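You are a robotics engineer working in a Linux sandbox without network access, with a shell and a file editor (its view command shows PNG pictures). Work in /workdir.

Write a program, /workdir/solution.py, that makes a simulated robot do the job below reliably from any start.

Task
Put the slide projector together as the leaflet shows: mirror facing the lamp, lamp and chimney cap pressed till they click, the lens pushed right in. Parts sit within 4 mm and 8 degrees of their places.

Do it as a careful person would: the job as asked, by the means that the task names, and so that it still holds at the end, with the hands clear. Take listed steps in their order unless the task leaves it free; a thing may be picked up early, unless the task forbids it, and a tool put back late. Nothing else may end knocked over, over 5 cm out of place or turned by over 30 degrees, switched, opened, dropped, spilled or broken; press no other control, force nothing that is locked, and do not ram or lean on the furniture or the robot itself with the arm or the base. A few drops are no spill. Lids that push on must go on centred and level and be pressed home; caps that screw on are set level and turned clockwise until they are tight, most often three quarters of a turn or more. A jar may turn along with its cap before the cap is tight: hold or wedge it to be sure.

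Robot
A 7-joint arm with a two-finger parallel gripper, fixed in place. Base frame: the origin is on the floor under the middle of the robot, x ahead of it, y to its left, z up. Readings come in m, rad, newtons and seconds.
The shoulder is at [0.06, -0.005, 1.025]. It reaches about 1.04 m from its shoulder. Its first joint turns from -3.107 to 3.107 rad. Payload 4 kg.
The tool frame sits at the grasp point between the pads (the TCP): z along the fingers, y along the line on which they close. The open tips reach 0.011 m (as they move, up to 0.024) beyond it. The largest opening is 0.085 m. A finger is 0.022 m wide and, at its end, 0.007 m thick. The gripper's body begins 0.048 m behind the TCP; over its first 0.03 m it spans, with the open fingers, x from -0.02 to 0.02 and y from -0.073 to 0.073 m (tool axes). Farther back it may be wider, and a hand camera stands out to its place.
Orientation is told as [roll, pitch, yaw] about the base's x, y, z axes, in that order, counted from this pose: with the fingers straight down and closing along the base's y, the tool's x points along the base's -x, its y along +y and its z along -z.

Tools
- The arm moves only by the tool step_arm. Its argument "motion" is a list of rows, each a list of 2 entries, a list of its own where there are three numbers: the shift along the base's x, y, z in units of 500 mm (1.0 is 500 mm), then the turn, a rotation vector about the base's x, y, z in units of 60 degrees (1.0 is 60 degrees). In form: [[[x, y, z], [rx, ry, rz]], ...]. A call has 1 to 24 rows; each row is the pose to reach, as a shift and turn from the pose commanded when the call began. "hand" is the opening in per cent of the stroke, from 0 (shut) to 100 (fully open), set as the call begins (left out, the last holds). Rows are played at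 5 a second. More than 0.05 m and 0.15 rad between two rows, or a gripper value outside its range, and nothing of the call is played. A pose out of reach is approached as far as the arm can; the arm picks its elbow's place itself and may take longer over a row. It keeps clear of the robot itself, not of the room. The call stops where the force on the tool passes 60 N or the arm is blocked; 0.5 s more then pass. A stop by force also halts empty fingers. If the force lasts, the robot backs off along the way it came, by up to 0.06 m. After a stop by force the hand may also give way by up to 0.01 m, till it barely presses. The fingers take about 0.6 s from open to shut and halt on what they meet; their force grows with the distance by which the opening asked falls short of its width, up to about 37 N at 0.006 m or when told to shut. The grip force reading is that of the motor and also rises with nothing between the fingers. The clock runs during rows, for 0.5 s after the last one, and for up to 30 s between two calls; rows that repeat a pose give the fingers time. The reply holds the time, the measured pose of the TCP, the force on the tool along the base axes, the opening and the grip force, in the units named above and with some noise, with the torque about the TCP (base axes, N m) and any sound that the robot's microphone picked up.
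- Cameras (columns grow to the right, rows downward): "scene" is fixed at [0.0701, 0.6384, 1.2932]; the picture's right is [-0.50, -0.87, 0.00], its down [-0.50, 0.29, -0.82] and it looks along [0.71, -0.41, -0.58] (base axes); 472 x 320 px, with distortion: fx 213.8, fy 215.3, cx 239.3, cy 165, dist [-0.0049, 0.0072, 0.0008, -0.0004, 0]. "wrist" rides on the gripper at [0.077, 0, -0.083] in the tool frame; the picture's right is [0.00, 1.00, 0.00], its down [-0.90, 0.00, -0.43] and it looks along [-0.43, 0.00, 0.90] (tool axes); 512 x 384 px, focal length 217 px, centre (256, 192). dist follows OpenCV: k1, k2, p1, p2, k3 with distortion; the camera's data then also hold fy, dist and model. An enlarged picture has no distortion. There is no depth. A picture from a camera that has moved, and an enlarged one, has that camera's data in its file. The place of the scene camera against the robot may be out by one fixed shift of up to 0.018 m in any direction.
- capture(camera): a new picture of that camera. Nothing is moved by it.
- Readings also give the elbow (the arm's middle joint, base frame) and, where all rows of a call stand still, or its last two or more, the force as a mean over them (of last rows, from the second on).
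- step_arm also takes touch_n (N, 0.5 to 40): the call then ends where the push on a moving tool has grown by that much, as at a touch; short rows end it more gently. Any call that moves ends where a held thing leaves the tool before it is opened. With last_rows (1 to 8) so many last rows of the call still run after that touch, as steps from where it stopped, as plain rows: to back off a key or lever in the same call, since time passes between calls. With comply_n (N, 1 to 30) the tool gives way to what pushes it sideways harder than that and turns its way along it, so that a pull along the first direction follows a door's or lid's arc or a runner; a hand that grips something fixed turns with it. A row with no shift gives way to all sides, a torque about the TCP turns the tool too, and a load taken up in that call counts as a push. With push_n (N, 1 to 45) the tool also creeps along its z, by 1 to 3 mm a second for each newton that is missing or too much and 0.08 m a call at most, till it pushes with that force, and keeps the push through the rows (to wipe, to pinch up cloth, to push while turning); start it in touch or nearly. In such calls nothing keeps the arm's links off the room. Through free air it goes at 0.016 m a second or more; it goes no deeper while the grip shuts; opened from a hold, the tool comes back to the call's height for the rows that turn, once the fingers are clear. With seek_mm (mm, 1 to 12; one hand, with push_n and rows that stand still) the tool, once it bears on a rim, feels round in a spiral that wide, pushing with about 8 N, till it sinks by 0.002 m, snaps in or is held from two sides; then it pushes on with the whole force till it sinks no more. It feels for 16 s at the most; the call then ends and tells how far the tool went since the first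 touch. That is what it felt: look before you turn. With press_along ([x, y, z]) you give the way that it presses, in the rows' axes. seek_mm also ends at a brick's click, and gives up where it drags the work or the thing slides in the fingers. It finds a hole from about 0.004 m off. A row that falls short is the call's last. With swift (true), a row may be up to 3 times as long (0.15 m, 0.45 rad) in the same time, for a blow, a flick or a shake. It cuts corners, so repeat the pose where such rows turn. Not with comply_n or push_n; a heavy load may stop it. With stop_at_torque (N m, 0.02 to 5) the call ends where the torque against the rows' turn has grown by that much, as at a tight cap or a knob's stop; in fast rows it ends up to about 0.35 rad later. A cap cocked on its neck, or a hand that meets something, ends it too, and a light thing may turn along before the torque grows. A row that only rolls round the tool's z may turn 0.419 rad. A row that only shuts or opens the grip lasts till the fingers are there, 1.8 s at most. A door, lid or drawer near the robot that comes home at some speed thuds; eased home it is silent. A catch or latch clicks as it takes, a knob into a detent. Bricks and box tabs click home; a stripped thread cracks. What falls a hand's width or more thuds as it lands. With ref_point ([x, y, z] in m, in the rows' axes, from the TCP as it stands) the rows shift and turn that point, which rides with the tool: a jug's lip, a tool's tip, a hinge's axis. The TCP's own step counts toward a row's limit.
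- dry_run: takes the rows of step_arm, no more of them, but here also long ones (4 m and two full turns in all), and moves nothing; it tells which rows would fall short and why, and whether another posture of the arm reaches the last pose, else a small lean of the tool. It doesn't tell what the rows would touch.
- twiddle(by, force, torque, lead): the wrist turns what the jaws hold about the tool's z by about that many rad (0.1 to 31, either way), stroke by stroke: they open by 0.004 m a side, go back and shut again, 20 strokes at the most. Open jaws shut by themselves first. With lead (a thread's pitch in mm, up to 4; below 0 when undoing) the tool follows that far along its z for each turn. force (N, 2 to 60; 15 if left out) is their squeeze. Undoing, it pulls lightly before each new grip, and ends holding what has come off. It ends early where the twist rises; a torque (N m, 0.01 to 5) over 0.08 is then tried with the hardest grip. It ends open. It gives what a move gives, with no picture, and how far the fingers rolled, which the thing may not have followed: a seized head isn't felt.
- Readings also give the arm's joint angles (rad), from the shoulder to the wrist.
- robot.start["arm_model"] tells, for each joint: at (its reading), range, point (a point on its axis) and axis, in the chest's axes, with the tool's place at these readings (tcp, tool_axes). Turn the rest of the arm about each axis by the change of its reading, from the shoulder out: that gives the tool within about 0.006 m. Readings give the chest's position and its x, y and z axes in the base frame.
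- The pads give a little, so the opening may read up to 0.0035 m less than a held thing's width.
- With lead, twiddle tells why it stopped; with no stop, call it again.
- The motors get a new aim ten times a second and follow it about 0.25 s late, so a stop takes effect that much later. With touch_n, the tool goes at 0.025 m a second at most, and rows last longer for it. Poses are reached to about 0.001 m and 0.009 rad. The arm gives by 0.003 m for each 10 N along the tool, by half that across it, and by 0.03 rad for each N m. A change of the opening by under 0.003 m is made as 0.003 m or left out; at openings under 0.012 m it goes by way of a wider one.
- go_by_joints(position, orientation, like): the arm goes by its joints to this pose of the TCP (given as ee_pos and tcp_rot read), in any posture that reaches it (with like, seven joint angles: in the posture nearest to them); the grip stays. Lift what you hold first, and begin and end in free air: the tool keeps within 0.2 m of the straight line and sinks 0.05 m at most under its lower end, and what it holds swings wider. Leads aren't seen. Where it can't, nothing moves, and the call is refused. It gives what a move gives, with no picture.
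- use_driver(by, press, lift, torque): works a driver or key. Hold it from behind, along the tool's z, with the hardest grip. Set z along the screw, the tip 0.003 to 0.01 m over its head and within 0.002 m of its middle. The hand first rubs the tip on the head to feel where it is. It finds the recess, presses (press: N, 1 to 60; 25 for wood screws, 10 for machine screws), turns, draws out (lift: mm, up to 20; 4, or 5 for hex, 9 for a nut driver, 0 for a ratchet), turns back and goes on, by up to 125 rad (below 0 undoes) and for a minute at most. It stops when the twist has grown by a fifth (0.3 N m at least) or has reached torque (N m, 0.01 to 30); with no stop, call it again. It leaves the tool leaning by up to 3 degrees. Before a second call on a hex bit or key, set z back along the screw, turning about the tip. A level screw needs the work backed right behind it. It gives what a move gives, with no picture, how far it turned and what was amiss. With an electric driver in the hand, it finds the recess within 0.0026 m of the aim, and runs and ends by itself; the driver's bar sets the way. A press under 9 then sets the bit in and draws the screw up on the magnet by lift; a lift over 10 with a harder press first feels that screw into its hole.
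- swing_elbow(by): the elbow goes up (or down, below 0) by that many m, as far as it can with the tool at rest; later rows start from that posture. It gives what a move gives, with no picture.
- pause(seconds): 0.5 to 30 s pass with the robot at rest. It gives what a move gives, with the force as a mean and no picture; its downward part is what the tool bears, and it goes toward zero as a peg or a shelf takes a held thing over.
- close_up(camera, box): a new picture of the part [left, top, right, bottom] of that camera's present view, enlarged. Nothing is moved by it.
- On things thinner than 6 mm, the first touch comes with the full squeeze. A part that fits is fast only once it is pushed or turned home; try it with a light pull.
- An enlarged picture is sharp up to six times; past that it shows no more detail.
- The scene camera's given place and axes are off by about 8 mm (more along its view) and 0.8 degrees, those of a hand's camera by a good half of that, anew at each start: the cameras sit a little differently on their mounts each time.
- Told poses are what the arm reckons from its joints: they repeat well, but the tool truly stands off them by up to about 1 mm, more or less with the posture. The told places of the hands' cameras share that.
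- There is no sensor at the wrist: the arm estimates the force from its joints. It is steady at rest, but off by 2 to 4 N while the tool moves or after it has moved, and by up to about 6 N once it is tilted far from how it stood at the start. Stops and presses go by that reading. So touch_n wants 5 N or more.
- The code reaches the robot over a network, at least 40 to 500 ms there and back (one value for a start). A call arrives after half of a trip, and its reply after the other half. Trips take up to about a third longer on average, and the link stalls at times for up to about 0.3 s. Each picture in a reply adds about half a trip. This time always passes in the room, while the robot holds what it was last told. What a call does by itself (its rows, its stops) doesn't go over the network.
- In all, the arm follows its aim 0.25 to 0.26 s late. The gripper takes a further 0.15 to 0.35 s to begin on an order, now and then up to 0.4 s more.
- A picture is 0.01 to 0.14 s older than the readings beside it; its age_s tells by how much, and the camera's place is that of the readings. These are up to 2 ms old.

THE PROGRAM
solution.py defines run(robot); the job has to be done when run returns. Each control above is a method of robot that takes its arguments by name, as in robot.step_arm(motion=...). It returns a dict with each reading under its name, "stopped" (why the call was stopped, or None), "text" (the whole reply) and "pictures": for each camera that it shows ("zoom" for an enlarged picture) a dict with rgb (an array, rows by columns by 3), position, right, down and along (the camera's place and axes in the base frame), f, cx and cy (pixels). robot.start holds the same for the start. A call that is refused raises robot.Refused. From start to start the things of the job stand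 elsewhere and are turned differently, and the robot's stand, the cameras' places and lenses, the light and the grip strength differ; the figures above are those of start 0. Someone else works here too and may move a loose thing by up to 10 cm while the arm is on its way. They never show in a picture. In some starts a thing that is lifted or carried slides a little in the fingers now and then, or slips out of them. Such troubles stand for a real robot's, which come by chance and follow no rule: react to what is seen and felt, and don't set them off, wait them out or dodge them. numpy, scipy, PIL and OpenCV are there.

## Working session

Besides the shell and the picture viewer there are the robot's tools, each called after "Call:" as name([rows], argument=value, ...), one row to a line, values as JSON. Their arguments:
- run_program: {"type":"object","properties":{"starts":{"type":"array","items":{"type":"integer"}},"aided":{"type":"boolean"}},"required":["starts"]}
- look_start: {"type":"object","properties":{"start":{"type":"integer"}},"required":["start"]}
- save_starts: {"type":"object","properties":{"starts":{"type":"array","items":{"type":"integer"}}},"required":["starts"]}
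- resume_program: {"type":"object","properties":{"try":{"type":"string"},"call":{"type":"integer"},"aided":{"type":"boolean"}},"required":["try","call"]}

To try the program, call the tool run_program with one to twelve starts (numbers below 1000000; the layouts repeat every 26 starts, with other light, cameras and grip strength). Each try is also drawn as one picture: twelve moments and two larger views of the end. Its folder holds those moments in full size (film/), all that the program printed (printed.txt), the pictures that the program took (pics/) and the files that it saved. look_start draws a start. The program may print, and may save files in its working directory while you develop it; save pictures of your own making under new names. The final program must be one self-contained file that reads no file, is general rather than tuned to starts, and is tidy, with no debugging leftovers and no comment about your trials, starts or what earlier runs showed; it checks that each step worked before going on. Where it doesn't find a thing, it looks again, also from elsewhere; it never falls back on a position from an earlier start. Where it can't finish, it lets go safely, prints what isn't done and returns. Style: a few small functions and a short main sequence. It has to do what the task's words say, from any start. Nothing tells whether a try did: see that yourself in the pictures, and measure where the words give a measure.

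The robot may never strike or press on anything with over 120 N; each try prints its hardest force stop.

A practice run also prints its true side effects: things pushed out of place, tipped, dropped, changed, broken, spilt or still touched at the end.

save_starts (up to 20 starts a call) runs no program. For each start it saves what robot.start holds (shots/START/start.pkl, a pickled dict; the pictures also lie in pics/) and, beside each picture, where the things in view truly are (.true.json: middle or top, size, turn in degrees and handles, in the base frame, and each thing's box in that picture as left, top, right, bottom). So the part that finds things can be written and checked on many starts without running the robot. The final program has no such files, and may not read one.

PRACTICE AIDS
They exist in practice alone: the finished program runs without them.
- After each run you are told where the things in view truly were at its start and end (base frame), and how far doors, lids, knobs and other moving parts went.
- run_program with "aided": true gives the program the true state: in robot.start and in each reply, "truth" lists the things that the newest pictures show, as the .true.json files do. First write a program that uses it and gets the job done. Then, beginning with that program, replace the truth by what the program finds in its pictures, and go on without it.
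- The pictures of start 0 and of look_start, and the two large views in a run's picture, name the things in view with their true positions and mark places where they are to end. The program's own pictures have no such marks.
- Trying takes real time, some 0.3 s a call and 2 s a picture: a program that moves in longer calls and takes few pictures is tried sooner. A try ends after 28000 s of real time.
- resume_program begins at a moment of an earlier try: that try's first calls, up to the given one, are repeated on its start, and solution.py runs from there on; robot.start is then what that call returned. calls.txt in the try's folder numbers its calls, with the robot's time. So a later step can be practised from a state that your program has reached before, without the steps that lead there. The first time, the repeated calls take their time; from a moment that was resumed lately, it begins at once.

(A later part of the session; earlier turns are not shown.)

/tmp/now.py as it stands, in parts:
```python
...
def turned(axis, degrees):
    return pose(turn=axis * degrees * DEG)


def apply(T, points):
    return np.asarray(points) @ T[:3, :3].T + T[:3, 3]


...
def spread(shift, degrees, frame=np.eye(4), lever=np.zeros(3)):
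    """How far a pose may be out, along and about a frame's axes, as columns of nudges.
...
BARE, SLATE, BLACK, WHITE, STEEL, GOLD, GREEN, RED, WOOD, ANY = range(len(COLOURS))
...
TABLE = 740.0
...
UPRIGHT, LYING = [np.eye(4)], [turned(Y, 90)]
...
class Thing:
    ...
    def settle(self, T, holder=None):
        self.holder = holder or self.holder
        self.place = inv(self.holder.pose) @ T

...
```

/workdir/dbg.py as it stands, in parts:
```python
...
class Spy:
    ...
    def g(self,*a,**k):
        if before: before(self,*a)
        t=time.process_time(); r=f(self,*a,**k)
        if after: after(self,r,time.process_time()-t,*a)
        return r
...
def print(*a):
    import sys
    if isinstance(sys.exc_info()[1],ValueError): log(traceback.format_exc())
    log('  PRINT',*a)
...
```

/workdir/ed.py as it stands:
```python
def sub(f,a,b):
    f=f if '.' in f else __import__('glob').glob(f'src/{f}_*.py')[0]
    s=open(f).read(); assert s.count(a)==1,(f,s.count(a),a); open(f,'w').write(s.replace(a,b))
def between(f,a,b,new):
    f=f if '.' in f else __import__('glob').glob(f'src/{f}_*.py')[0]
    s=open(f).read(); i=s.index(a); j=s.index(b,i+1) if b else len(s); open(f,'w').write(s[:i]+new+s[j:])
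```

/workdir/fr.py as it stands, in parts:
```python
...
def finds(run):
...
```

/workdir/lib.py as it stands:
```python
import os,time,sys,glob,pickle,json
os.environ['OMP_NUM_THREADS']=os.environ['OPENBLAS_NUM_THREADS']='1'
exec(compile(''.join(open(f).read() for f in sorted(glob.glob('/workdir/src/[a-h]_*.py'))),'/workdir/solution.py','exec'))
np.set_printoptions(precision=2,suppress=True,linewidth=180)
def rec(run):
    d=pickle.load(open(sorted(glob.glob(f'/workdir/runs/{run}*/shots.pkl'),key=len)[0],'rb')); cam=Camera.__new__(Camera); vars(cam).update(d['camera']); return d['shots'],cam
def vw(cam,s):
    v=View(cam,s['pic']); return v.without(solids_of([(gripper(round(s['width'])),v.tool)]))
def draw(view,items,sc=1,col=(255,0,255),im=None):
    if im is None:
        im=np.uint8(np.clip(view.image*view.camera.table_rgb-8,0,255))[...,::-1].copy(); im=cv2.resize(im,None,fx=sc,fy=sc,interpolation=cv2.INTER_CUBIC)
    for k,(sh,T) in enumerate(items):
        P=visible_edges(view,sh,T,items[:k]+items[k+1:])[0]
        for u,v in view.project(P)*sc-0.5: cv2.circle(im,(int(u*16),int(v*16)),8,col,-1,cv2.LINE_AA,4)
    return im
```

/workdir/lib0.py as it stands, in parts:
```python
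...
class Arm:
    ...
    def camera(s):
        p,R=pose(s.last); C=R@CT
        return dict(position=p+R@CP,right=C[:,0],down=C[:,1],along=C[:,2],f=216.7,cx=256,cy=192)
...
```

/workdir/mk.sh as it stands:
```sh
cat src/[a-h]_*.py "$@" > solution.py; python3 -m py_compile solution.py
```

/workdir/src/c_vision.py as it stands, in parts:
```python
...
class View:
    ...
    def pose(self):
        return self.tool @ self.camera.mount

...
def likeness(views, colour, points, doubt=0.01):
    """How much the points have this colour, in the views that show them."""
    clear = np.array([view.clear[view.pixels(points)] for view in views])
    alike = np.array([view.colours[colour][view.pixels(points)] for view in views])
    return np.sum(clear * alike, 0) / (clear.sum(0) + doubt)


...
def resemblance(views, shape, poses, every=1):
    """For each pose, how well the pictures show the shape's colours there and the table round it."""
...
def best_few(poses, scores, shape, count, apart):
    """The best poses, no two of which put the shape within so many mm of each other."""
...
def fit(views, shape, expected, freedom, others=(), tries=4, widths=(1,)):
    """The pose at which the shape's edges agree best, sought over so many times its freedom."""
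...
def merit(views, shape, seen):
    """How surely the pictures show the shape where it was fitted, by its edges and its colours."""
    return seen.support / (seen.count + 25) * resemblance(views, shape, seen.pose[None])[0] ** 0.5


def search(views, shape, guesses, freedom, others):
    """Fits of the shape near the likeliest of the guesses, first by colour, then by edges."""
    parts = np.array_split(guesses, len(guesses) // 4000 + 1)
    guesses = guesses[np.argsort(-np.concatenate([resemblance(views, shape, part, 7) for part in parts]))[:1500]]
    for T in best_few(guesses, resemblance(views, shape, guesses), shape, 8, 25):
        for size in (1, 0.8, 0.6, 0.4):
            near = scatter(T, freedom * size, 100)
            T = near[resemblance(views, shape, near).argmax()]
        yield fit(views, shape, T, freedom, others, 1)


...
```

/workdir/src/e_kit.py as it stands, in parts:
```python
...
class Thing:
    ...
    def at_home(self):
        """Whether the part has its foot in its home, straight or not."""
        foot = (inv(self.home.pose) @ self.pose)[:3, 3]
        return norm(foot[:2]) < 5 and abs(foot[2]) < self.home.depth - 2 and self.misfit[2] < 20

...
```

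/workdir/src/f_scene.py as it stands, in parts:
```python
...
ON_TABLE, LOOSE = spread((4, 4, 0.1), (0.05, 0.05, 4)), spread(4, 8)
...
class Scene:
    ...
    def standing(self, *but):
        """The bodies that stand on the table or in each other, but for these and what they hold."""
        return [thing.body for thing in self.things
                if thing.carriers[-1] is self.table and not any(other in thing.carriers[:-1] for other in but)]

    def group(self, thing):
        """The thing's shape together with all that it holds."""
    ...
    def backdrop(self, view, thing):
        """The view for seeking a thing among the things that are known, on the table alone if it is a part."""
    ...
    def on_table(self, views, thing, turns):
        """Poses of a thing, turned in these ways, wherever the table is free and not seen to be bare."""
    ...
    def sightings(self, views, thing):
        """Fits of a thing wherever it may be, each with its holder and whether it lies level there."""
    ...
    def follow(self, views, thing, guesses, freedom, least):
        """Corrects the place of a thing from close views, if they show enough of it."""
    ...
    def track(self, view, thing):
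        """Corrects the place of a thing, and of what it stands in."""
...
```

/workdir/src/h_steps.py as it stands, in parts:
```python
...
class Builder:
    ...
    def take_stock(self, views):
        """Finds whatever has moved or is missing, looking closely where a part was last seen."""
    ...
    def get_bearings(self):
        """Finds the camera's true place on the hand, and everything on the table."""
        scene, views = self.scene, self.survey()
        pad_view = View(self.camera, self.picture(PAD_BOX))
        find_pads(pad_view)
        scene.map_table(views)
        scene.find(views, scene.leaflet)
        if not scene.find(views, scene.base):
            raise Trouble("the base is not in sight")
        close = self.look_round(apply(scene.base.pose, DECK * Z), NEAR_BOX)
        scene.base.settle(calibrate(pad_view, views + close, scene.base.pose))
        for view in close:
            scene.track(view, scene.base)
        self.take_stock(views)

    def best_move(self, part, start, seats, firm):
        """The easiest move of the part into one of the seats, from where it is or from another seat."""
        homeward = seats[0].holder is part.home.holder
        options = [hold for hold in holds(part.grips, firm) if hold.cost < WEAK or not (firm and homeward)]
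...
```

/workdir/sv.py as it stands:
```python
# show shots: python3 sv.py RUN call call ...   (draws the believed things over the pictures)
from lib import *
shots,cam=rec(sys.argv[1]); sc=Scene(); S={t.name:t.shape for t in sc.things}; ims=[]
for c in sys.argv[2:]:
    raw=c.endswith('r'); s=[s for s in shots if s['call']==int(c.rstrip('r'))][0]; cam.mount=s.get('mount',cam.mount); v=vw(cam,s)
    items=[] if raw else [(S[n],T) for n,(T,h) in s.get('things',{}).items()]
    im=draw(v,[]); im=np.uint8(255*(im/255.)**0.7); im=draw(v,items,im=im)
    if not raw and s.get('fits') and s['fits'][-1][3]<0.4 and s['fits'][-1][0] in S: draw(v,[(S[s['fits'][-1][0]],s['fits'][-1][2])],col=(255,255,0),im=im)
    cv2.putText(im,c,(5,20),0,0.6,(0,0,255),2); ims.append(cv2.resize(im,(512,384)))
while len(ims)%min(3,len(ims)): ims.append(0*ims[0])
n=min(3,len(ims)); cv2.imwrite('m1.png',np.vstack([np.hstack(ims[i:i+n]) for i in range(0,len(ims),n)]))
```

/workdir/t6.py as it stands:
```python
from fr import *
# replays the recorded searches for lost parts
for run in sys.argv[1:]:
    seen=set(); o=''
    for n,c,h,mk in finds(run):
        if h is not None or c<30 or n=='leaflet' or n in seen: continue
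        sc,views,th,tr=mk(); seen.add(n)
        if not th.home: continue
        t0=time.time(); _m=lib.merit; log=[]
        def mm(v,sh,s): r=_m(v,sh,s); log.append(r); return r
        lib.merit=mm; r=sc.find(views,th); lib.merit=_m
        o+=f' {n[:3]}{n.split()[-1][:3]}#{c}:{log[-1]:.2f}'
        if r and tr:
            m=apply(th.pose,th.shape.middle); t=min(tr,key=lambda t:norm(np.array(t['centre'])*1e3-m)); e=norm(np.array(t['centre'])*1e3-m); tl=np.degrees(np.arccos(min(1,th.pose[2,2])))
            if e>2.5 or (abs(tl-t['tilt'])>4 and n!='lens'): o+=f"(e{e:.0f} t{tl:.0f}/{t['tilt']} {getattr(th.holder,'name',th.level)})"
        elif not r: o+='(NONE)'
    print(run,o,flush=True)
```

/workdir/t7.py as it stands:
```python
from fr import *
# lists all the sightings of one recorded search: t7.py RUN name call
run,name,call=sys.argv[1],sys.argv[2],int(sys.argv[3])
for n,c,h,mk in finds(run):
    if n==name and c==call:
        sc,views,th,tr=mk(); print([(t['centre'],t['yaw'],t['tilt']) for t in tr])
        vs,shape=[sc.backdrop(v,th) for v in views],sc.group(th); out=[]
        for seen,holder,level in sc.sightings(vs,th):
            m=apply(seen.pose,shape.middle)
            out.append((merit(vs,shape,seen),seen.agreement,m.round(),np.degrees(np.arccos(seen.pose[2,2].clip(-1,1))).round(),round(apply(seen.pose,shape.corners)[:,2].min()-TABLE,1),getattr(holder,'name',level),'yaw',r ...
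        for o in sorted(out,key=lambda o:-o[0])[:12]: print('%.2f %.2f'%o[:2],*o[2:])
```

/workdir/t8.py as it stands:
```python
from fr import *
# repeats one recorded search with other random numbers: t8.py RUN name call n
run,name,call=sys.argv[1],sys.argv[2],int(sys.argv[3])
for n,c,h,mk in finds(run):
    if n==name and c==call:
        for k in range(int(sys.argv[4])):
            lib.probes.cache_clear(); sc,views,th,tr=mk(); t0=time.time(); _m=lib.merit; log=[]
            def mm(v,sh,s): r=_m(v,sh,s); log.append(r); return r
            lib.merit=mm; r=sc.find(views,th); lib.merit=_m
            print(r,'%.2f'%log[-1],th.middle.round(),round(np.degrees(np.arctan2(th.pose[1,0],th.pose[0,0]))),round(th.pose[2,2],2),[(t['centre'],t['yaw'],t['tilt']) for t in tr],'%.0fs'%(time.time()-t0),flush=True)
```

Call:
run_program(starts=[5,13,2,8,19,22], aided=true)

```text
start 5: the program ran to its end; ended at 628 s after 281 calls; force stops 0; side effects: none; picture: runs/048_start5/film.png
truly, at the start (base frame, m): projector base middle [0.591, -0.012, 0.782], turned 10.0 degrees; lamp mirror middle [0.431, 0.354, 0.779], turned -87.0 degrees; condenser lens middle [0.429, 0.392, 0.779], turned -87.0 degrees; heat filter middle [0.436, 0.278, 0.779], turned -87.0 degrees; condenser lens middle [0.433, 0.316, 0.779], turned -87.0 degrees; lamp hood middle [0.651, 0.403, 0.785], turned -1.0 degrees; slide carrier middle [0.48, -0.203, 0.773], turned -90.0 degrees; mountain slide middle [0.491, -0.249, 0.769], turned -90.0 degrees; mountain slide middle [0.491, -0.287, 0.769], turned -90.0 degrees; projection lens middle [0.49, -0.344, 0.781], turned -90.0 degrees; projector lamp middle [0.551, 0.27, 0.753], turned 65.0 degrees; chimney cap middle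 [0.706, -0.163, 0.751], turned -97.0 degrees; slide block middle [0.491, -0.278, 0.754], turned -90.0 degrees
truly, at the end (base frame, m): projector base middle [0.591, -0.012, 0.782], turned 10.0 degrees; lamp mirror middle [0.431, 0.354, 0.779], turned -87.0 degrees; condenser lens middle [0.429, 0.392, 0.779], turned -87.0 degrees; heat filter middle [0.436, 0.278, 0.779], turned -87.0 degrees; condenser lens middle [0.433, 0.316, 0.779], turned -87.0 degrees; lamp hood middle [0.554, -0.019, 0.809], turned 10.0 degrees; slide carrier middle [0.662, -0.031, 0.777], turned 10.0 degrees; mountain slide middle [0.491, -0.246, 0.769], turned -90.0 degrees; mountain slide middle [0.491, -0.285, 0.769], turned -90.0 degrees; projection lens middle [0.49, -0.343, 0.781], turned -90.0 degrees; projector lamp middle [0.551, 0.27, 0.753], turned 65.0 degrees; chimney cap middle [0.706, -0.163, 0.751], turned -97.0 degrees; slide block middle [0.491, -0.277, 0.754], turned -90.0 degrees

start 13: the program ran to its end; ended at 809 s after 328 calls; force stops 0; side effects: none; picture: runs/048_start13/film.png
truly, at the start (base frame, m): projector base middle [0.585, 0.061, 0.782], turned -92.0 degrees; lamp mirror middle [0.462, 0.38, 0.779], turned -88.0 degrees; condenser lens middle [0.461, 0.418, 0.779], turned -88.0 degrees; heat filter middle [0.465, 0.304, 0.779], turned -88.0 degrees; condenser lens middle [0.464, 0.342, 0.779], turned -88.0 degrees; lamp hood middle [0.763, 0.326, 0.785], turned -112.0 degrees; slide carrier middle [0.507, -0.249, 0.773], turned -84.0 degrees; mountain slide middle [0.523, -0.293, 0.769], turned -84.0 degrees; mountain slide middle [0.527, -0.331, 0.769], turned -84.0 degrees; projection lens middle [0.533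, -0.388, 0.781], turned -84.0 degrees; projector lamp middle [0.617, 0.228, 0.753], turned -83.0 degrees; chimney cap middle [0.51, -0.132, 0.751], turned 87.0 degrees; optics block middle [0.463, 0.346, 0.75], turned -88.0 degrees
truly, at the end (base frame, m): projector base middle [0.585, 0.061, 0.782], turned -92.0 degrees; lamp mirror middle [0.462, 0.38, 0.779], turned -88.0 degrees; condenser lens middle [0.461, 0.418, 0.779], turned -88.0 degrees; heat filter middle [0.465, 0.304, 0.779], turned -88.0 degrees; condenser lens middle [0.464, 0.342, 0.779], turned -88.0 degrees; lamp hood middle [0.586, 0.098, 0.809], turned -92.0 degrees; slide carrier middle [0.551, -0.004, 0.777], turned -92.0 degrees; mountain slide middle [0.523, -0.292, 0.769], turned -84.0 degrees; mountain slide middle [0.527, -0.33, 0.769], turned -84.0 degrees; projection lens middle [0.533, -0.388, 0.781], turned -84.0 degrees; projector lamp middle [0.617, 0.228, 0.753], turned -83.0 degrees; chimney cap middle [0.51, -0.132, 0.751], turned 87.0 degrees; projector leaflet middle [0.864, -0.02, 0.873], turned -91.0 degrees

start 2: the program ran to its end; ended at 251 s after 125 calls; force stops 0; side effects: none; picture: runs/048_start2/film.png
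truly, at the start (base frame, m): projector base middle [0.68, 0.089, 0.782], turned 26.0 degrees; lamp mirror middle [0.54, 0.372, 0.779], turned -90.0 degrees; condenser lens middle [0.54, 0.41, 0.779], turned -90.0 degrees; heat filter middle [0.54, 0.296, 0.779], turned -90.0 degrees; condenser lens middle [0.54, 0.334, 0.779], turned -90.0 degrees; lamp hood middle [0.749, 0.468, 0.785], turned 93.0 degrees; slide carrier middle [0.599, -0.152, 0.773], turned -54.0 degrees; mountain slide middle [0.635, -0.182, 0.769], turned -54.0 degrees; mountain slide middle [0.658, -0.213, 0.769], turned -54.0 degrees; projection lens middle [0.692, -0.259, 0.781], turned -54.0 degrees; projector lamp middle [0.759, 0.279, 0.753], turned 167.0 degrees; chimney cap middle [0.895, -0.138, 0.751], turned 85.0 degrees; optics block middle [0.54, 0.338, 0.75], turned -90.0 degrees
truly, at the end (base frame, m): projector base middle [0.679, 0.088, 0.782], turned 26.0 degrees; lamp mirror middle [0.54, 0.372, 0.779], turned -90.0 degrees; condenser lens middle [0.54, 0.41, 0.779], turned -90.0 degrees; heat filter middle [0.54, 0.296, 0.779], turned -90.0 degrees; condenser lens middle [0.54, 0.334, 0.779], turned -90.0 degrees; lamp hood middle [0.647, 0.072, 0.809], turned 26.0 degrees; slide carrier middle [0.752, 0.09, 0.777], turned 27.0 degrees; mountain slide middle [0.635, -0.181, 0.769], turned -54.0 degrees; mountain slide middle [0.657, -0.212, 0.769], turned -54.0 degrees; projection lens middle [0.691, -0.259, 0.781], turned -54.0 degrees; projector lamp middle [0.759, 0.279, 0.753], turned 167.0 degrees; chimney cap middle [0.895, -0.138, 0.751], turned 85.0 degrees; slide block middle [0.652, -0.206, 0.754], turned -54.0 degrees; optics block middle [0.54, 0.338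, 0.75], turned -90.0 degrees

start 8: the program ran to its end; ended at 534 s after 224 calls; force stops 0; side effects: none; picture: runs/048_start8/film.png
truly, at the start (base frame, m): projector base middle [0.713, 0.076, 0.782], turned -98.0 degrees; lamp mirror middle [0.571, 0.328, 0.779], turned -91.0 degrees; condenser lens middle [0.571, 0.366, 0.779], turned -91.0 degrees; heat filter middle [0.57, 0.252, 0.779], turned -91.0 degrees; condenser lens middle [0.57, 0.29, 0.779], turned -91.0 degrees; lamp hood middle [0.803, 0.343, 0.785], turned 52.0 degrees; slide carrier middle [0.579, -0.311, 0.773], turned -74.0 degrees; mountain slide middle [0.602, -0.352, 0.769], turned -74.0 degrees; mountain slide middle [0.613, -0.388, 0.769], turned -74.0 degrees; projection lens middle [0.629, -0.443, 0.781], turned -74.0 degrees; projector lamp middle [0.578, -0.017, 0.753], turned 134.0 degrees; chimney cap middle [0.741, -0.147, 0.751], turned -141.0 degrees; slide block middle [0.61, -0.38, 0.754], turned -74.0 degrees
truly, at the end (base frame, m): projector base middle [0.713, 0.076, 0.782], turned -98.0 degrees; lamp mirror middle [0.571, 0.328, 0.779], turned -91.0 degrees; condenser lens middle [0.571, 0.366, 0.779], turned -91.0 degrees; heat filter middle [0.57, 0.252, 0.779], turned -91.0 degrees; condenser lens middle [0.57, 0.29, 0.779], turned -91.0 degrees; lamp hood middle [0.718, 0.113, 0.809], turned -98.0 degrees; slide carrier middle [0.673, 0.015, 0.777], turned -98.0 degrees; mountain slide middle [0.602, -0.351, 0.769], turned -74.0 degrees; mountain slide middle [0.613, -0.387, 0.769], turned -74.0 degrees; projection lens middle [0.629, -0.443, 0.781], turned -74.0 degrees; projector lamp middle [0.578, -0.017, 0.753],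 turned 134.0 degrees; chimney cap middle [0.741, -0.147, 0.751], turned -141.0 degrees; optics block middle [0.57, 0.294, 0.75], turned -91.0 degrees

start 19: the program ran to its end; ended at 820 s after 327 calls; force stops 0; side effects: none; picture: runs/048_start19/film.png
truly, at the start (base frame, m): projector base middle [0.674, 0.064, 0.782], turned -61.0 degrees; lamp mirror middle [0.534, 0.36, 0.779], turned -92.0 degrees; condenser lens middle [0.535, 0.398, 0.779], turned -92.0 degrees; heat filter middle [0.532, 0.284, 0.779], turned -92.0 degrees; condenser lens middle [0.533, 0.322, 0.779], turned -92.0 degrees; lamp hood middle [0.883, 0.309, 0.785], turned 172.0 degrees; slide carrier middle [0.593, -0.169, 0.773], turned -69.0 degrees; mountain slide middle [0.62, -0.208, 0.769], turned -69.0 degrees; mountain slide middle [0.633, -0.243, 0.769], turned -69.0 degrees; projection lens middle [0.654, -0.297, 0.781], turned -69.0 degrees; projector lamp middle [0.703, 0.283, 0.752], turned -157.0 degrees; chimney cap middle [0.826, -0.119, 0.751], turned 95.0 degrees; optics block middle [0.533, 0.326, 0.75], turned -92.0 degrees
truly, at the end (base frame, m): projector base middle [0.674, 0.064, 0.782], turned -61.0 degrees; lamp mirror middle [0.534, 0.36, 0.779], turned -92.0 degrees; condenser lens middle [0.535, 0.398, 0.779], turned -92.0 degrees; heat filter middle [0.532, 0.284, 0.779], turned -92.0 degrees; condenser lens middle [0.533, 0.322, 0.779], turned -92.0 degrees; lamp hood middle [0.657, 0.097, 0.809], turned -61.0 degrees; slide carrier middle [0.678, -0.009, 0.777], turned -61.0 degrees; mountain slide middle [0.62, -0.207, 0.769], turned -69.0 degrees; mountain slide middle [0.633, -0.243, 0.769], turned -69.0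 degrees; projection lens middle [0.654, -0.297, 0.781], turned -69.0 degrees; chimney cap middle [0.826, -0.119, 0.751], turned 95.0 degrees; slide block middle [0.63, -0.235, 0.754], turned -69.0 degrees

start 22: the program ran to its end; ended at 345 s after 160 calls; force stops 0; side effects: none; picture: runs/048_start22/film.png
truly, at the start (base frame, m): projector base middle [0.705, 0.034, 0.782], turned 12.0 degrees; lamp mirror middle [0.652, 0.371, 0.779], turned -69.0 degrees; condenser lens middle [0.639, 0.406, 0.779], turned -69.0 degrees; heat filter middle [0.679, 0.3, 0.779], turned -69.0 degrees; condenser lens middle [0.666, 0.335, 0.779], turned -69.0 degrees; lamp hood middle [0.843, 0.287, 0.785], turned -134.0 degrees; slide carrier middle [0.647, -0.19, 0.773], turned -81.0 degrees; mountain slide middle [0.665, -0.233, 0.769], turned -81.0 degrees; mountain slide middle [0.67, -0.271, 0.769], turned -81.0 degrees; projection lens middle [0.679, -0.327, 0.781], turned -81.0 degrees; projector lamp middle [0.712, 0.146, 0.753], turned -103.0 degrees; chimney cap middle [0.793, -0.163, 0.751], turned 170.0 degrees; optics block middle [0.664, 0.339, 0.75], turned -69.0 degrees
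truly, at the end (base frame, m): projector base middle [0.686, 0.033, 0.782], turned 13.0 degrees; lamp mirror middle [0.652, 0.371, 0.779], turned -69.0 degrees; condenser lens middle [0.639, 0.406, 0.779], turned -69.0 degrees; heat filter middle [0.679, 0.3, 0.779], turned -69.0 degrees; condenser lens middle [0.666, 0.335, 0.779], turned -69.0 degrees; lamp hood middle [0.651, 0.025, 0.809], turned 13.0 degrees; slide carrier middle [0.757, 0.017, 0.777], turned 13.0 degrees; mountain slide middle [0.664, -0.233, 0.769], turned -81.0 degrees; mountain slide middle [0.67, -0.27, 0.769], turned -81.0 degrees; projection lens middle [0.679, -0.328, 0.781], turned -81.0 degrees; projector lamp middle [0.712, 0.146, 0.753], turned -103.0 degrees; chimney cap middle [0.793, -0.163, 0.751], turned 170.0 degrees; slide block middle [0.669, -0.262, 0.754], turned -81.0 degrees
```

```bash
cd /workdir; for r in runs/048_*; do echo $r; grep 'RESULT\|TROUBLE\|CRASH\|Traceback' $r/log.txt | cut -c1-110; done
```

```text
runs/048_start13
  !! TROUBLE the slide carrier sits askew
  RESULT slide carrier (0, 1.6) the slide carrier sits askew 
  !! TROUBLE the slide carrier sits askew
  RESULT slide carrier (2, 1) the slide carrier sits askew 
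  RESULT slide carrier (-2, 1) ok 3 tilt 11.0/12
  !! TROUBLE the slide carrier sits askew
  !! TROUBLE the slide carrier sits askew
  RESULT slide carrier (0, 2.5) the slide carrier sits askew 
  RESULT slide carrier (0, -2) ok 0.2 tilt 0.2/0
runs/048_start19
  !! TROUBLE the hood is not where it was
  !! TROUBLE the slide carrier sits askew
  RESULT slide carrier (0, 1.6) the slide carrier sits askew 
  !! TROUBLE the slide carrier sits askew
  RESULT slide carrier (2, 1) the slide carrier sits askew 
  !! TROUBLE the slide carrier sits askew
  RESULT slide carrier (-2, 1) the slide carrier sits askew 
  !! TROUBLE the slide carrier sits askew
  RESULT slide carrier (0, 2.5) the slide carrier sits askew 
  RESULT slide carrier (0, -2) ok 0.4 tilt 0.4/0
runs/048_start2
  RESULT slide carrier (0, 1.6) ok 0.2 tilt 0.2/0
  RESULT slide carrier (2, 1) ok 0.0 tilt 0.2/0
  RESULT slide carrier (-2, 1) ok 0.2 tilt 0.1/0
  RESULT slide carrier (0, 2.5) ok 0.1 tilt 0.2/0
  RESULT slide carrier (0, -2) ok 0.3 tilt 0.1/0
runs/048_start22
  RESULT slide carrier (0, 1.6) ok 0.4 tilt 0.2/0
  RESULT slide carrier (2, 1) ok 0.5 tilt 0.2/0
  RESULT slide carrier (-2, 1) ok 0.2 tilt 0.2/0
  RESULT slide carrier (0, 2.5) ok 0.1 tilt 0.2/0
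  RESULT slide carrier (0, -2) ok 0.6 tilt 0.2/0
runs/048_start5
  !! TROUBLE the slide block is not in sight
  !! TROUBLE the slide block is not in sight
  !! TROUBLE the slide carrier sits askew
  RESULT slide carrier (0, 1.6) the slide carrier sits askew 
  RESULT slide carrier (2, 1) ok 0.4 tilt 0.2/0
  RESULT slide carrier (-2, 1) ok 3 tilt 12.0/12
  !! TROUBLE the slide carrier sits askew
  RESULT slide carrier (0, 2.5) the slide carrier sits askew 
  RESULT slide carrier (0, -2) ok 0.3 tilt 0.4/0
runs/048_start8
  !! TROUBLE the arm stopped: stopped in row 4: the held thing left the tool; the commanded pose is now the me
  RESULT slide carrier (0, 1.6) ok 0.2 tilt 0.2/0
  !! TROUBLE the arm stopped: stopped in row 4: the held thing left the tool; the commanded pose is now the me
  RESULT slide carrier (2, 1) the arm stopped: stopped in row 4: the held thing left the tool; the commanded p
  RESULT slide carrier (-2, 1) ok 0.0 tilt 0.3/0
  !! TROUBLE the slide carrier sits askew
  RESULT slide carrier (0, 2.5) the slide carrier sits askew 
  RESULT slide carrier (0, -2) ok 0.1 tilt 0.2/0
```

```bash
cd /workdir && grep -n 'find slide block\|TROUBLE\|^==' runs/048_start5/log.txt | head -20 | cut -c1-140; grep -B3 'TROUBLE the slide carrier sits' runs/048_start{13,19}/log.txt | grep 'seen' | cut -c1-140; python3 t7.py 048_start5 'slide block' $(python3 -c "
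from fr import *
print([c for n,c,h,mk in finds('048_start5') if n=='slide block'][0])")
```

```text
30:    find slide block 1 False 0.08   3.2s
31:  !! TROUBLE the slide block is not in sight
50:    find slide block 1 False 0.08   2.6s
51:  !! TROUBLE the slide block is not in sight
70:    find slide block 1 True 0.32 level err [-0.  -0.2 -4.5] yaw -0.3 tilt 0.1/0 2.4s
105:    find slide block 0 True 0.31 level err [-0.  -0.3 -4.5] yaw -0.3 tilt 0.1/0 0.4s
111:== hood  (158s real)
177:== slide carrier (0, 1.6)
243:  !! TROUBLE the slide carrier sits askew
262:    find slide block 0 True 0.35 level err [-0.2  0.4 -4.5] yaw -0.5 tilt 0.1/0 0.3s
274:== slide carrier  (314s real)
332:== slide carrier (2, 1)
391:== slide carrier  (407s real)
393:== slide carrier (-2, 1)
463:== slide carrier  (459s real)
520:== slide carrier (0, 2.5)
591:  !! TROUBLE the slide carrier sits askew
610:    find slide block 0 True 0.33 level err [-0.5  0.3 -4.5] yaw -0.6 tilt 0.1/0 0.3s
622:== slide carrier  (611s real)
680:== slide carrier (0, -2)
runs/048_start13/log.txt-    seen slide carrier err [ 0.1 -0.4 -0.5] yaw -0.3 tilt 11.6/12 1.5s
runs/048_start13/log.txt-    seen slide carrier err [-0.1 -0.8 -0.6] yaw -0.2 tilt 11.3/12 2.1s
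runs/048_start13/log.txt-    seen slide carrier err [ 0.5 -0.5 -1.9] yaw 0.6 tilt 11.3/12 1.9s
runs/048_start13/log.txt-    seen slide carrier err [-0.2  0.1 -0.6] yaw 0.4 tilt 11.2/12 1.9s
runs/048_start19/log.txt-    seen slide carrier err [ 1.1 -0.1 -0.3] yaw -0.2 tilt 11.5/12 2.0s
runs/048_start19/log.txt-    seen slide carrier err [ 0.5  0.7 -1. ] yaw 0.0 tilt 11.6/12 2.2s
runs/048_start19/log.txt-    seen slide carrier err [ 0.7 -0.2 -0.4] yaw -0.2 tilt 11.7/12 1.2s
runs/048_start19/log.txt-    seen slide carrier err [ 0.3  0.6 -0.4] yaw -0.3 tilt 11.5/12 1.9s
[([0.491, -0.278, 0.754], -90.0, 0)]
0.08 0.15 [882. 156. 771.] 0.0 0.1 True yaw 97
0.08 0.14 [874. 146. 771.] 0.0 -0.0 True yaw 88
0.07 0.13 [883. 160. 771.] 0.0 0.0 True yaw 80
0.07 0.12 [873. 164. 771.] 0.0 0.1 True yaw 87
0.07 0.12 [884. 160. 771.] 0.0 0.1 True yaw 82
0.06 0.10 [861. 140. 771.] 0.0 -0.3 True yaw 105
0.06 0.10 [870. 170. 771.] 0.0 -0.1 True yaw 49
0.05 0.09 [860. 155. 771.] 0.0 -0.1 True yaw 59
```

```bash
cd /workdir && cat > t9b.py <<'EOF'
from fr import *
run,name=sys.argv[1:3]
for n,c,h,mk in finds(run):
    if n==name and h is None:
        sc,views,th,tr=mk(); vs,shape=[sc.backdrop(v,th) for v in views],sc.group(th)
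        t=tr[0]; T=pose((t['centre'][0]*1e3,t['centre'][1]*1e3,TABLE))@turned(Z,t['yaw'])
        G=sc.on_table(vs,th,UPRIGHT); d=norm((G-T)[:,:2,3],axis=1)
        print(c,'guesses',len(G),'nearest',d.min().round(1),'true res',resemblance(vs,shape,T[None]),'best',resemblance(vs,shape,G,7).max().round(2),'merit',round(merit(vs,shape,fit(vs,shape,T,ON_TABLE,sc.standing(th),1)),2), 'bare',[likeness(vs,BARE,(T[:3,3]+10*Z+12*s)[None]).round(2) for s in (0,X,Y)])
        ims=[]
        for v in vs[:2]:
            im=np.uint8(np.clip(v.image*v.camera.table_rgb-8,0,255))[...,::-1].copy(); im[v.clear==0]//=2
            ims.append(np.vstack([im,np.uint8(255*np.dstack([v.colours[WHITE],v.colours[BARE],v.colours[WOOD]]))]))
        cv2.imwrite(f'm{c}.png',np.hstack(ims))
EOF
python3 t9b.py 048_start5 'slide block'
```

```text
17 guesses 32904 nearest 6.7 true res [0.34] best 0.4 merit 0.32 bare [array([0.02]), array([0.03]), array([0.06])]
29 guesses 32184 nearest 6.7 true res [0.28] best 0.31 merit 0.28 bare [array([0.]), array([0.04]), array([0.06])]
41 guesses 32016 nearest 6.7 true res [0.32] best 0.46 merit 0.32 bare [array([0.]), array([0.07]), array([0.03])]
```

View /workdir/m17.png

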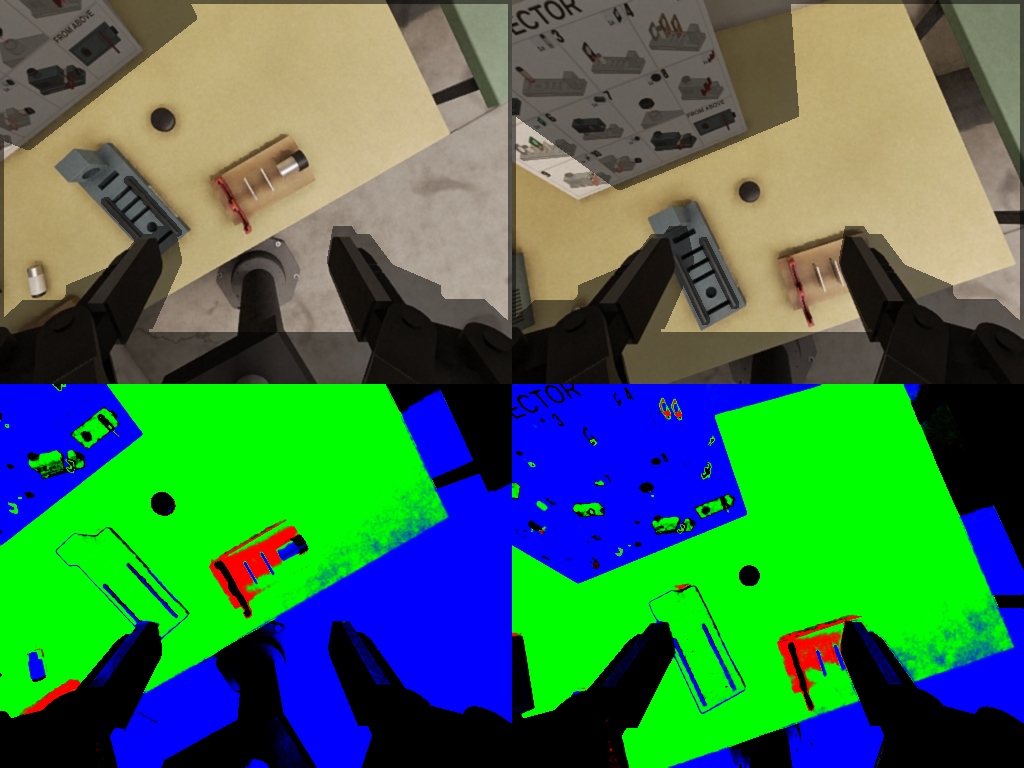

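```bash
cd /workdir && grep 'find leaflet' runs/048_start5/log.txt | head -5; for r in runs/04[0-8]_*; do grep 'find leaflet' $r/log.txt | awk -v r=${r#runs/} '{a[NR]=$5} END{ if (a[2]<0.5) print r,a[1],a[2],a[3],a[NR]}'; done; cat > t9c.py <<'EOF'
from fr import *
for run in sys.argv[1:]:
  for n,c,h,mk in finds(run):
    if n=='leaflet' and h is None:
        sc,views,th,tr=mk(); vs,shape=[sc.backdrop(v,th) for v in views],sc.group(th)
        print(run,[(t['centre'],t['yaw'],t['size']) for t in tr][:1])
        for seen,holder,level in sc.sightings(vs,th):
            print('  %.2f %.2f'%(merit(vs,shape,seen),seen.agreement),apply(seen.pose,shape.middle).round(),round(np.degrees(np.arctan2(seen.pose[1,0],seen.pose[0,0]))))
        break
EOF
python3 t9c.py 048_start5
```

```text
    find leaflet 1 True 0.29 level  2.2s
    find leaflet 0 True 0.38 level  0.3s
    find leaflet 0 True 0.41 level  0.3s
    find leaflet 0 True 0.39 level  0.2s
    find leaflet 0 True 0.37 level  0.3s
040_start108 0.38 0.39 0.46 0.43
040_start110 0.23 0.28 0.45 0.47
040_start91 0.25 0.47 0.51 0.48
041_start136 0.42 0.46 0.57 0.54
042_start160 0.29 0.43 0.44 0.45
043_start13 0.40 0.44 0.45 0.48
043_start4 0.27 0.34 0.30 0.32
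044_start169 0.24 0.44 0.41 0.52
044_start172 0.22 0.37 0.35 0.34
044_start177 0.28 0.45 0.38 0.60
046_start169 0.26 0.45 0.45 0.49
046_start172 0.21 0.36 0.32 0.34
046_start177 0.26 0.45 0.52 0.48
047_start13 0.38 0.45 0.43 0.44
048_start13 0.40 0.44 0.43 0.46
048_start5 0.29 0.38 0.41 0.40
048_start5 []
  0.17 0.25 [ 914. -164.  874.] 6
  0.26 0.37 [898.  -5. 873.] 6
  0.26 0.36 [900. -32. 874.] 6
  0.42 0.55 [896.  18. 874.] 6
  0.18 0.26 [ 912. -143.  874.] 6
  0.11 0.18 [869. -84. 873.] 5
  0.27 0.39 [885. 124. 873.] 6
  0.18 0.26 [ 912. -144.  874.] 6
```

```bash
cd /workdir && cat > t9d.py <<'EOF'
from fr import *
for run in sys.argv[1:]:
  for n,c,h,mk in finds(run):
    if n=='leaflet' and h is not None:
        sc,views,th,tr=mk(); vs,shape=[sc.backdrop(v,th) for v in views],sc.group(th)
        m=lambda: merit(vs,shape,fit(vs,shape,th.pose,ON_TABLE/4,sc.standing(th),1))
        a=m(); T=th.pose; t0=time.time(); o=''
        for k in range(2):
            th.settle(T); sc.follow(views,th,[T],spread((1.2,30,0.02),(0.02,0.02,0.3),T),0); o+=' -> %.2f %s'%(m(),(inv(T)@th.pose)[:2,3].round())
        print(run,'%.2f'%a,o,'%.1fs'%(time.time()-t0),flush=True)
        break
EOF
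python3 t9d.py 048_start5 040_start110 043_start4 044_start172 040_start108 046_start172 046_start169 048_start13 > o1.txt & python3 t9d.py 042_start160 044_start177 040_start91 046_start178 046_start179 046_start180 046_start181 048_start22 > o2.txt; wait; cat o1.txt o2.txt
```

```text
048_start5 0.37  -> 0.59 [  2. 107.] -> 0.59 [  2. 107.] 1.2s
040_start110 0.21  -> 0.44 [  4. 110.] -> 0.44 [  5. 110.] 1.6s
043_start4 0.29  -> 0.44 [  -3. -209.] -> 0.44 [  -3. -209.] 1.0s
044_start172 0.36  -> 0.62 [   1. -106.] -> 0.62 [   1. -106.] 1.2s
040_start108 0.37  -> 0.38 [ 3. -3.] -> 0.38 [ 3. -3.] 1.2s
046_start172 0.32  -> 0.59 [  -1. -108.] -> 0.59 [  -1. -108.] 1.2s
046_start169 0.45  -> 0.45 [ 3. -1.] -> 0.45 [ 3. -1.] 1.5s
048_start13 0.44  -> 0.44 [2. 1.] -> 0.44 [2. 1.] 1.5s
042_start160 0.43  -> 0.43 [ 2. -2.] -> 0.43 [ 2. -2.] 1.2s
044_start177 0.43  -> 0.43 [-0.  3.] -> 0.43 [-0.  3.] 1.2s
040_start91 0.46  -> 0.47 [-5.  1.] -> 0.47 [-5.  1.] 1.4s
046_start178 0.17  -> 0.58 [-9.  3.] -> 0.58 [-9.  3.] 0.7s
046_start179 0.61  -> 0.62 [-0. -3.] -> 0.62 [-0. -3.] 1.1s
046_start180 0.60  -> 0.60 [2. 1.] -> 0.60 [2. 1.] 1.1s
046_start181 0.62  -> 0.61 [-3.  0.] -> 0.61 [-3.  0.] 1.0s
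048_start22 0.57  -> 0.58 [ 2. -2.] -> 0.58 [ 2. -2.] 0.8s
```

```bash
cd /workdir && cat > e35.py <<'EOF'
from ed import *
sub('e','norm(foot[:2]) < 5 and','norm(foot[:2]) < 9 and')
sub('h','''            scene.track(view, scene.base)
        self.take_stock(views)
''','''            scene.track(view, scene.base)
        if scene.leaflet.holder:  # its printed columns look alike, so it may lie farther along its length
            T = scene.leaflet.pose
            scene.follow(views, scene.leaflet, [T], spread((1.2, 30, 0.02), (0.02, 0.02, 0.3), T), 0)
        self.take_stock(views)
''')
sub('c','''    """Fits of the shape near the likeliest of the guesses, first by colour, then by edges."""''',
'''    """Fits of the shape near the likeliest guesses, some of them far apart, first by colour, then by edges."""''')
sub('c','''    for T in best_few(guesses, resemblance(views, shape, guesses), shape, 8, 25):
''','''    scores = resemblance(views, shape, guesses)
    for T in [*best_few(guesses, scores, shape, 8, 25), *best_few(guesses, scores, shape, 3, 1.2 * shape.size)]:
''')
EOF
python3 e35.py; python3 t8.py 048_start5 'slide block' 17 4 & python3 t8.py 048_start5 'slide block' 29 4; wait; (python3 t6.py $(ls runs | grep -E '^04[0-3]') > o1.txt 2>&1 &) ; timeout 560 python3 t6.py $(ls runs | grep -E '^04[4-8]') > o2.txt 2>&1; grep '#' o1.txt o2.txt
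```

```text
o2.txt:044_start164  lenlen#283:0.32
o2.txt:044_start169  slicar#226:0.37
o2.txt:044_start170  lamlam#46:0.37 slicar#261:0.37
o2.txt:044_start171  secsli#239:0.69
o2.txt:044_start172  reacon#100:0.51 slicar#279:0.10(NONE)
o2.txt:044_start177  secsli#300:0.29(e0 t159/22 False)
o2.txt:045_start1  slicar#85:0.43
o2.txt:045_start14  slicar#72:0.44
o2.txt:045_start17  slicar#85:0.46
o2.txt:045_start20  slicar#89:0.43
o2.txt:045_start5  slicar#70:0.47
o2.txt:045_start9  slicar#86:0.37
o2.txt:046_start172  firsli#224:0.36(e1 t180/90 True)
o2.txt:046_start177  lamlam#43:0.29
o2.txt:046_start179  lenlen#329:0.26
o2.txt:046_start181  slicar#223:0.31
o2.txt:046_start182  firsli#229:0.47Traceback (most recent call last):
  File "/workdir/t8.py", line 10, in <module>
    print(r,'%.2f'%log[-1],th.middle.round(),round(np.degrees(np.arctan2(th.pose[1,0],th.pose[0,0]))),round(th.pose[2,2],2),[(t['centre'],t['yaw'],t['tilt']) for t in tr],'%.0fs'%(time.time()-t0),flush=True)
                           ^^^^^^^^^
  File "/workdir/solution.py", line 817, in middle
  File "/workdir/solution.py", line 44, in apply
    return np.asarray(points) @ T[:3, :3].T + T[:3, 3]
                                ~^^^^^^^^
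TypeError: 'NoneType' object is not subscriptable
Traceback (most recent call last):
  File "/workdir/t8.py", line 10, in <module>
    print(r,'%.2f'%log[-1],th.middle.round(),round(np.degrees(np.arctan2(th.pose[1,0],th.pose[0,0]))),round(th.pose[2,2],2),[(t['centre'],t['yaw'],t['tilt']) for t in tr],'%.0fs'%(time.time()-t0),flush=True)
                           ^^^^^^^^^
  File "/workdir/solution.py", line 817, in middle
  File "/workdir/solution.py", line 44, in apply
    return np.asarray(points) @ T[:3, :3].T + T[:3, 3]
                                ~^^^^^^^^
TypeError: 'NoneType' object is not subscriptable
```

```bash
cd /workdir && cat o1.txt | tail -30; grep -n 'find slide carrier 1' runs/044_start172/log.txt | cut -c1-140; cat >> t9b.py <<'EOF'
        G2=G[np.argsort(-resemblance(vs,shape,G,7))[:1500]]; s=resemblance(vs,shape,G2); d=norm((G2-T)[:,:2,3],axis=1)
        print('  kept near',(d<20).sum(),[(np.round(g[:2,3]),round(np.degrees(np.arctan2(g[1,0],g[0,0])))) for g in best_few(G2,s,shape,5,1.2*shape.size)], s.max().round(2), s[d<20].max(initial=0).round(2))
EOF
python3 t9b.py 048_start5 'slide block'
```

```text
Traceback (most recent call last):
  File "/workdir/t6.py", line 5, in <module>
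    for n,c,h,mk in finds(run):
                    ~~~~~^^^^^
  File "/workdir/fr.py", line 6, in finds
    d=pickle.load(open(f'runs/{run}/shots.pkl','rb')); cam=Camera.__new__(Camera); vars(cam).update(d['camera']); S={s['call']:s for s in d['shots']}
                  ~~~~^^^^^^^^^^^^^^^^^^^^^^^^^^^^^^
FileNotFoundError: [Errno 2] No such file or directory: 'runs/040_start105/shots.pkl'
738:    find slide carrier 1 False 0.13   28.8s
766:    find slide carrier 1 False 0.11   31.9s
794:    find slide carrier 1 False 0.13   30.8s
822:    find slide carrier 1 False 0.12   31.3s
17 guesses 32904 nearest 6.7 true res [0.34] best 0.4 merit 0.32 bare [array([0.02]), array([0.03]), array([0.06])]
  kept near 64 [(array([858., 164.]), 90), (array([ 522., -284.]), -105), (array([858., 220.]), -90), (array([ 480., -340.]), 90), (array([410., 318.]), -135)] 0.32 0.26
29 guesses 32184 nearest 6.7 true res [0.28] best 0.31 merit 0.28 bare [array([0.]), array([0.04]), array([0.06])]
  kept near 52 [(array([872., 164.]), 90), (array([ 508., -284.]), -105), (array([830., 206.]), -60), (array([ 396., -200.]), 165), (array([396., 290.]), 150)] 0.32 0.23
41 guesses 32016 nearest 6.7 true res [0.32] best 0.46 merit 0.32 bare [array([0.]), array([0.07]), array([0.03])]
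  kept near 32 [(array([858., 136.]), 105), (array([ 508., -284.]), -105), (array([872., 206.]), -90), (array([410., 346.]), -150), (array([ 480., -382.]), 75)] 0.33 0.25
```

```bash
cd /workdir && grep -c . /dev/null; grep -H 'find .* 1 False' runs/0{36,39,4?}_*/log.txt | awk '{print $1,$3,$4}' | sort | uniq -c; sed -i 's/print(r,.%.2f.%log\[-1\],th.middle/if not r: print(r,"%.2f"%log[-1]); continue\n            print(r,"%.2f"%log[-1],th.middle/' t8.py; python3 t8.py 044_start172 'slide carrier' 279 4 > o1.txt & python3 t7.py 044_start172 'slide carrier' 279; python3 sv.py 044_start172 275 277 279; wait; cat o1.txt
```

```text
0
      2 runs/036_start56/log.txt: lens 1
      7 runs/040_start127/log.txt: slide carrier
      7 runs/041_start140/log.txt: lamp 1
      1 runs/044_start168/log.txt: slide block
      4 runs/044_start172/log.txt: slide carrier
      1 runs/047_start5/log.txt: hood 1
      2 runs/048_start5/log.txt: slide block
[([0.673, -0.207, 0.755], -104.0, 69)]
0.43 0.61 [ 674. -206.  754.] 69.0 -1.2 False yaw -104
0.43 0.61 [ 674. -206.  754.] 69.0 -1.1 False yaw -104
0.43 0.61 [ 674. -206.  754.] 69.0 -1.0 False yaw -103
0.43 0.61 [ 674. -206.  754.] 70.0 -1.0 False yaw -104
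0.43 0.61 [ 674. -206.  754.] 69.0 -1.0 False yaw -104
0.43 0.61 [ 674. -206.  754.] 69.0 -1.0 False yaw -104
0.42 0.59 [ 674. -206.  754.] 72.0 0.1 False yaw -102
0.40 0.57 [ 674. -206.  755.] 72.0 0.7 False yaw -102
0.30 0.47 [ 674. -206.  754.] 69.0 -5.9 False yaw 76
0.30 0.48 [ 674. -206.  754.] 69.0 -5.4 False yaw 76
0.30 0.48 [ 674. -206.  754.] 70.0 -5.2 False yaw 76
0.30 0.47 [ 674. -206.  754.] 70.0 -5.1 False yaw 76
True 0.43 [ 674. -206.  754.] -104 0.36 [([0.673, -0.207, 0.755], -104.0, 69)] 38s
True 0.40 [ 674. -206.  754.] -103 0.34 [([0.673, -0.207, 0.755], -104.0, 69)] 37s
True 0.43 [ 674. -206.  754.] -104 0.36 [([0.673, -0.207, 0.755], -104.0, 69)] 36s
True 0.41 [ 674. -206.  754.] -104 0.35 [([0.673, -0.207, 0.755], -104.0, 69)] 36s
```

View /workdir/m1.png

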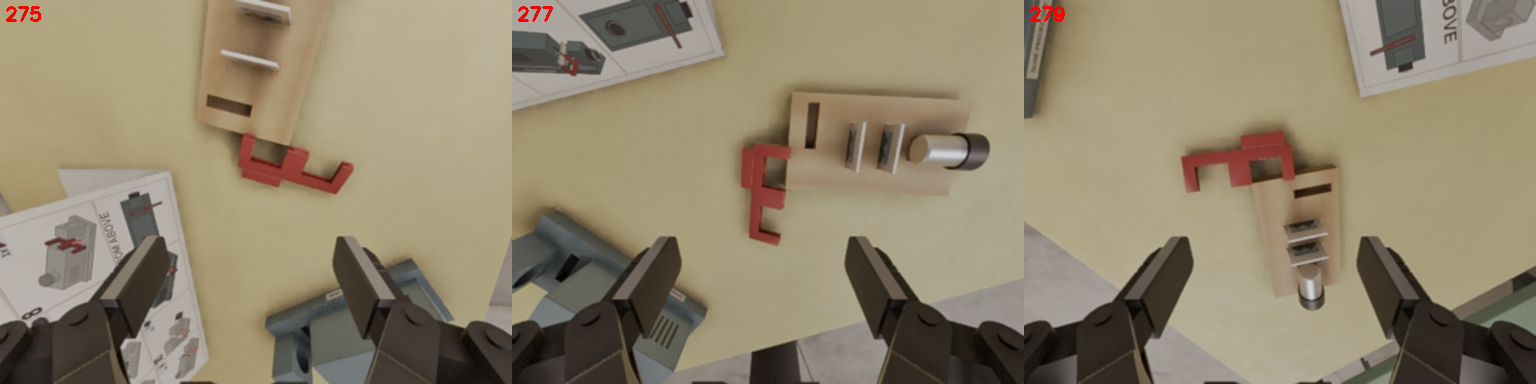

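```bash
cd /workdir && python3 - <<'EOF'
from ed import *
sub('c','for size in (1, 0.8, 0.6, 0.4):','for size in (2, 1.3, 0.9, 0.6, 0.4):')
EOF
python3 t8.py 048_start5 'slide block' 17 4 > o1.txt & python3 t8.py 048_start5 'slide block' 29 4; wait; cat o1.txt; timeout 500 python3 t6.py 041_start140 042_start148 042_start140 043_start13 043_start15 043_start20 043_start24 > o1.txt 2>&1 & timeout 500 python3 t6.py 043_start4 043_start7 044_start164 044_start170 044_start177 046_start177 046_start179 046_start181; wait; cat o1.txt; sh mk.sh dbg.py
```

```text
False 0.09
True 0.19 [ 497. -278.  750.] -89 1.0 [([0.491, -0.278, 0.754], -90.0, 0)] 3s
True 0.30 [ 491. -278.  750.] -90 1.0 [([0.491, -0.278, 0.754], -90.0, 0)] 3s
True 0.31 [ 491. -278.  750.] -90 1.0 [([0.491, -0.278, 0.754], -90.0, 0)] 3s
True 0.32 [ 491. -278.  750.] -90 1.0 [([0.491, -0.278, 0.754], -90.0, 0)] 3s
True 0.15 [ 491. -296.  750.] 90 1.0 [([0.491, -0.278, 0.754], -90.0, 0)] 3s
True 0.32 [ 491. -278.  750.] -90 1.0 [([0.491, -0.278, 0.754], -90.0, 0)] 3s
True 0.32 [ 491. -278.  750.] -90 1.0 [([0.491, -0.278, 0.754], -90.0, 0)] 3s
043_start4  hoohoo#82:0.42 slicar#169:0.46
043_start7  chicap#68:0.30 slicar#142:0.48
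044_start164  lenlen#283:0.32
044_start170  lamlam#46:0.39 slicar#261:0.33
044_start177  secsli#300:0.30(e0 t159/22 False)
046_start177  lamlam#43:0.32
046_start179  lenlen#329:0.26(e3 t90/170 True)
046_start181  slicar#223:0.28
041_start140  lamlam#40:0.17(NONE)
042_start148 
042_start140  lamlam#72:0.35
043_start13  slicar#111:0.42
043_start15  slicar#106:0.47
043_start20  slicar#118:0.47
043_start24  chicap#72:0.51 slicar#127:0.47
```

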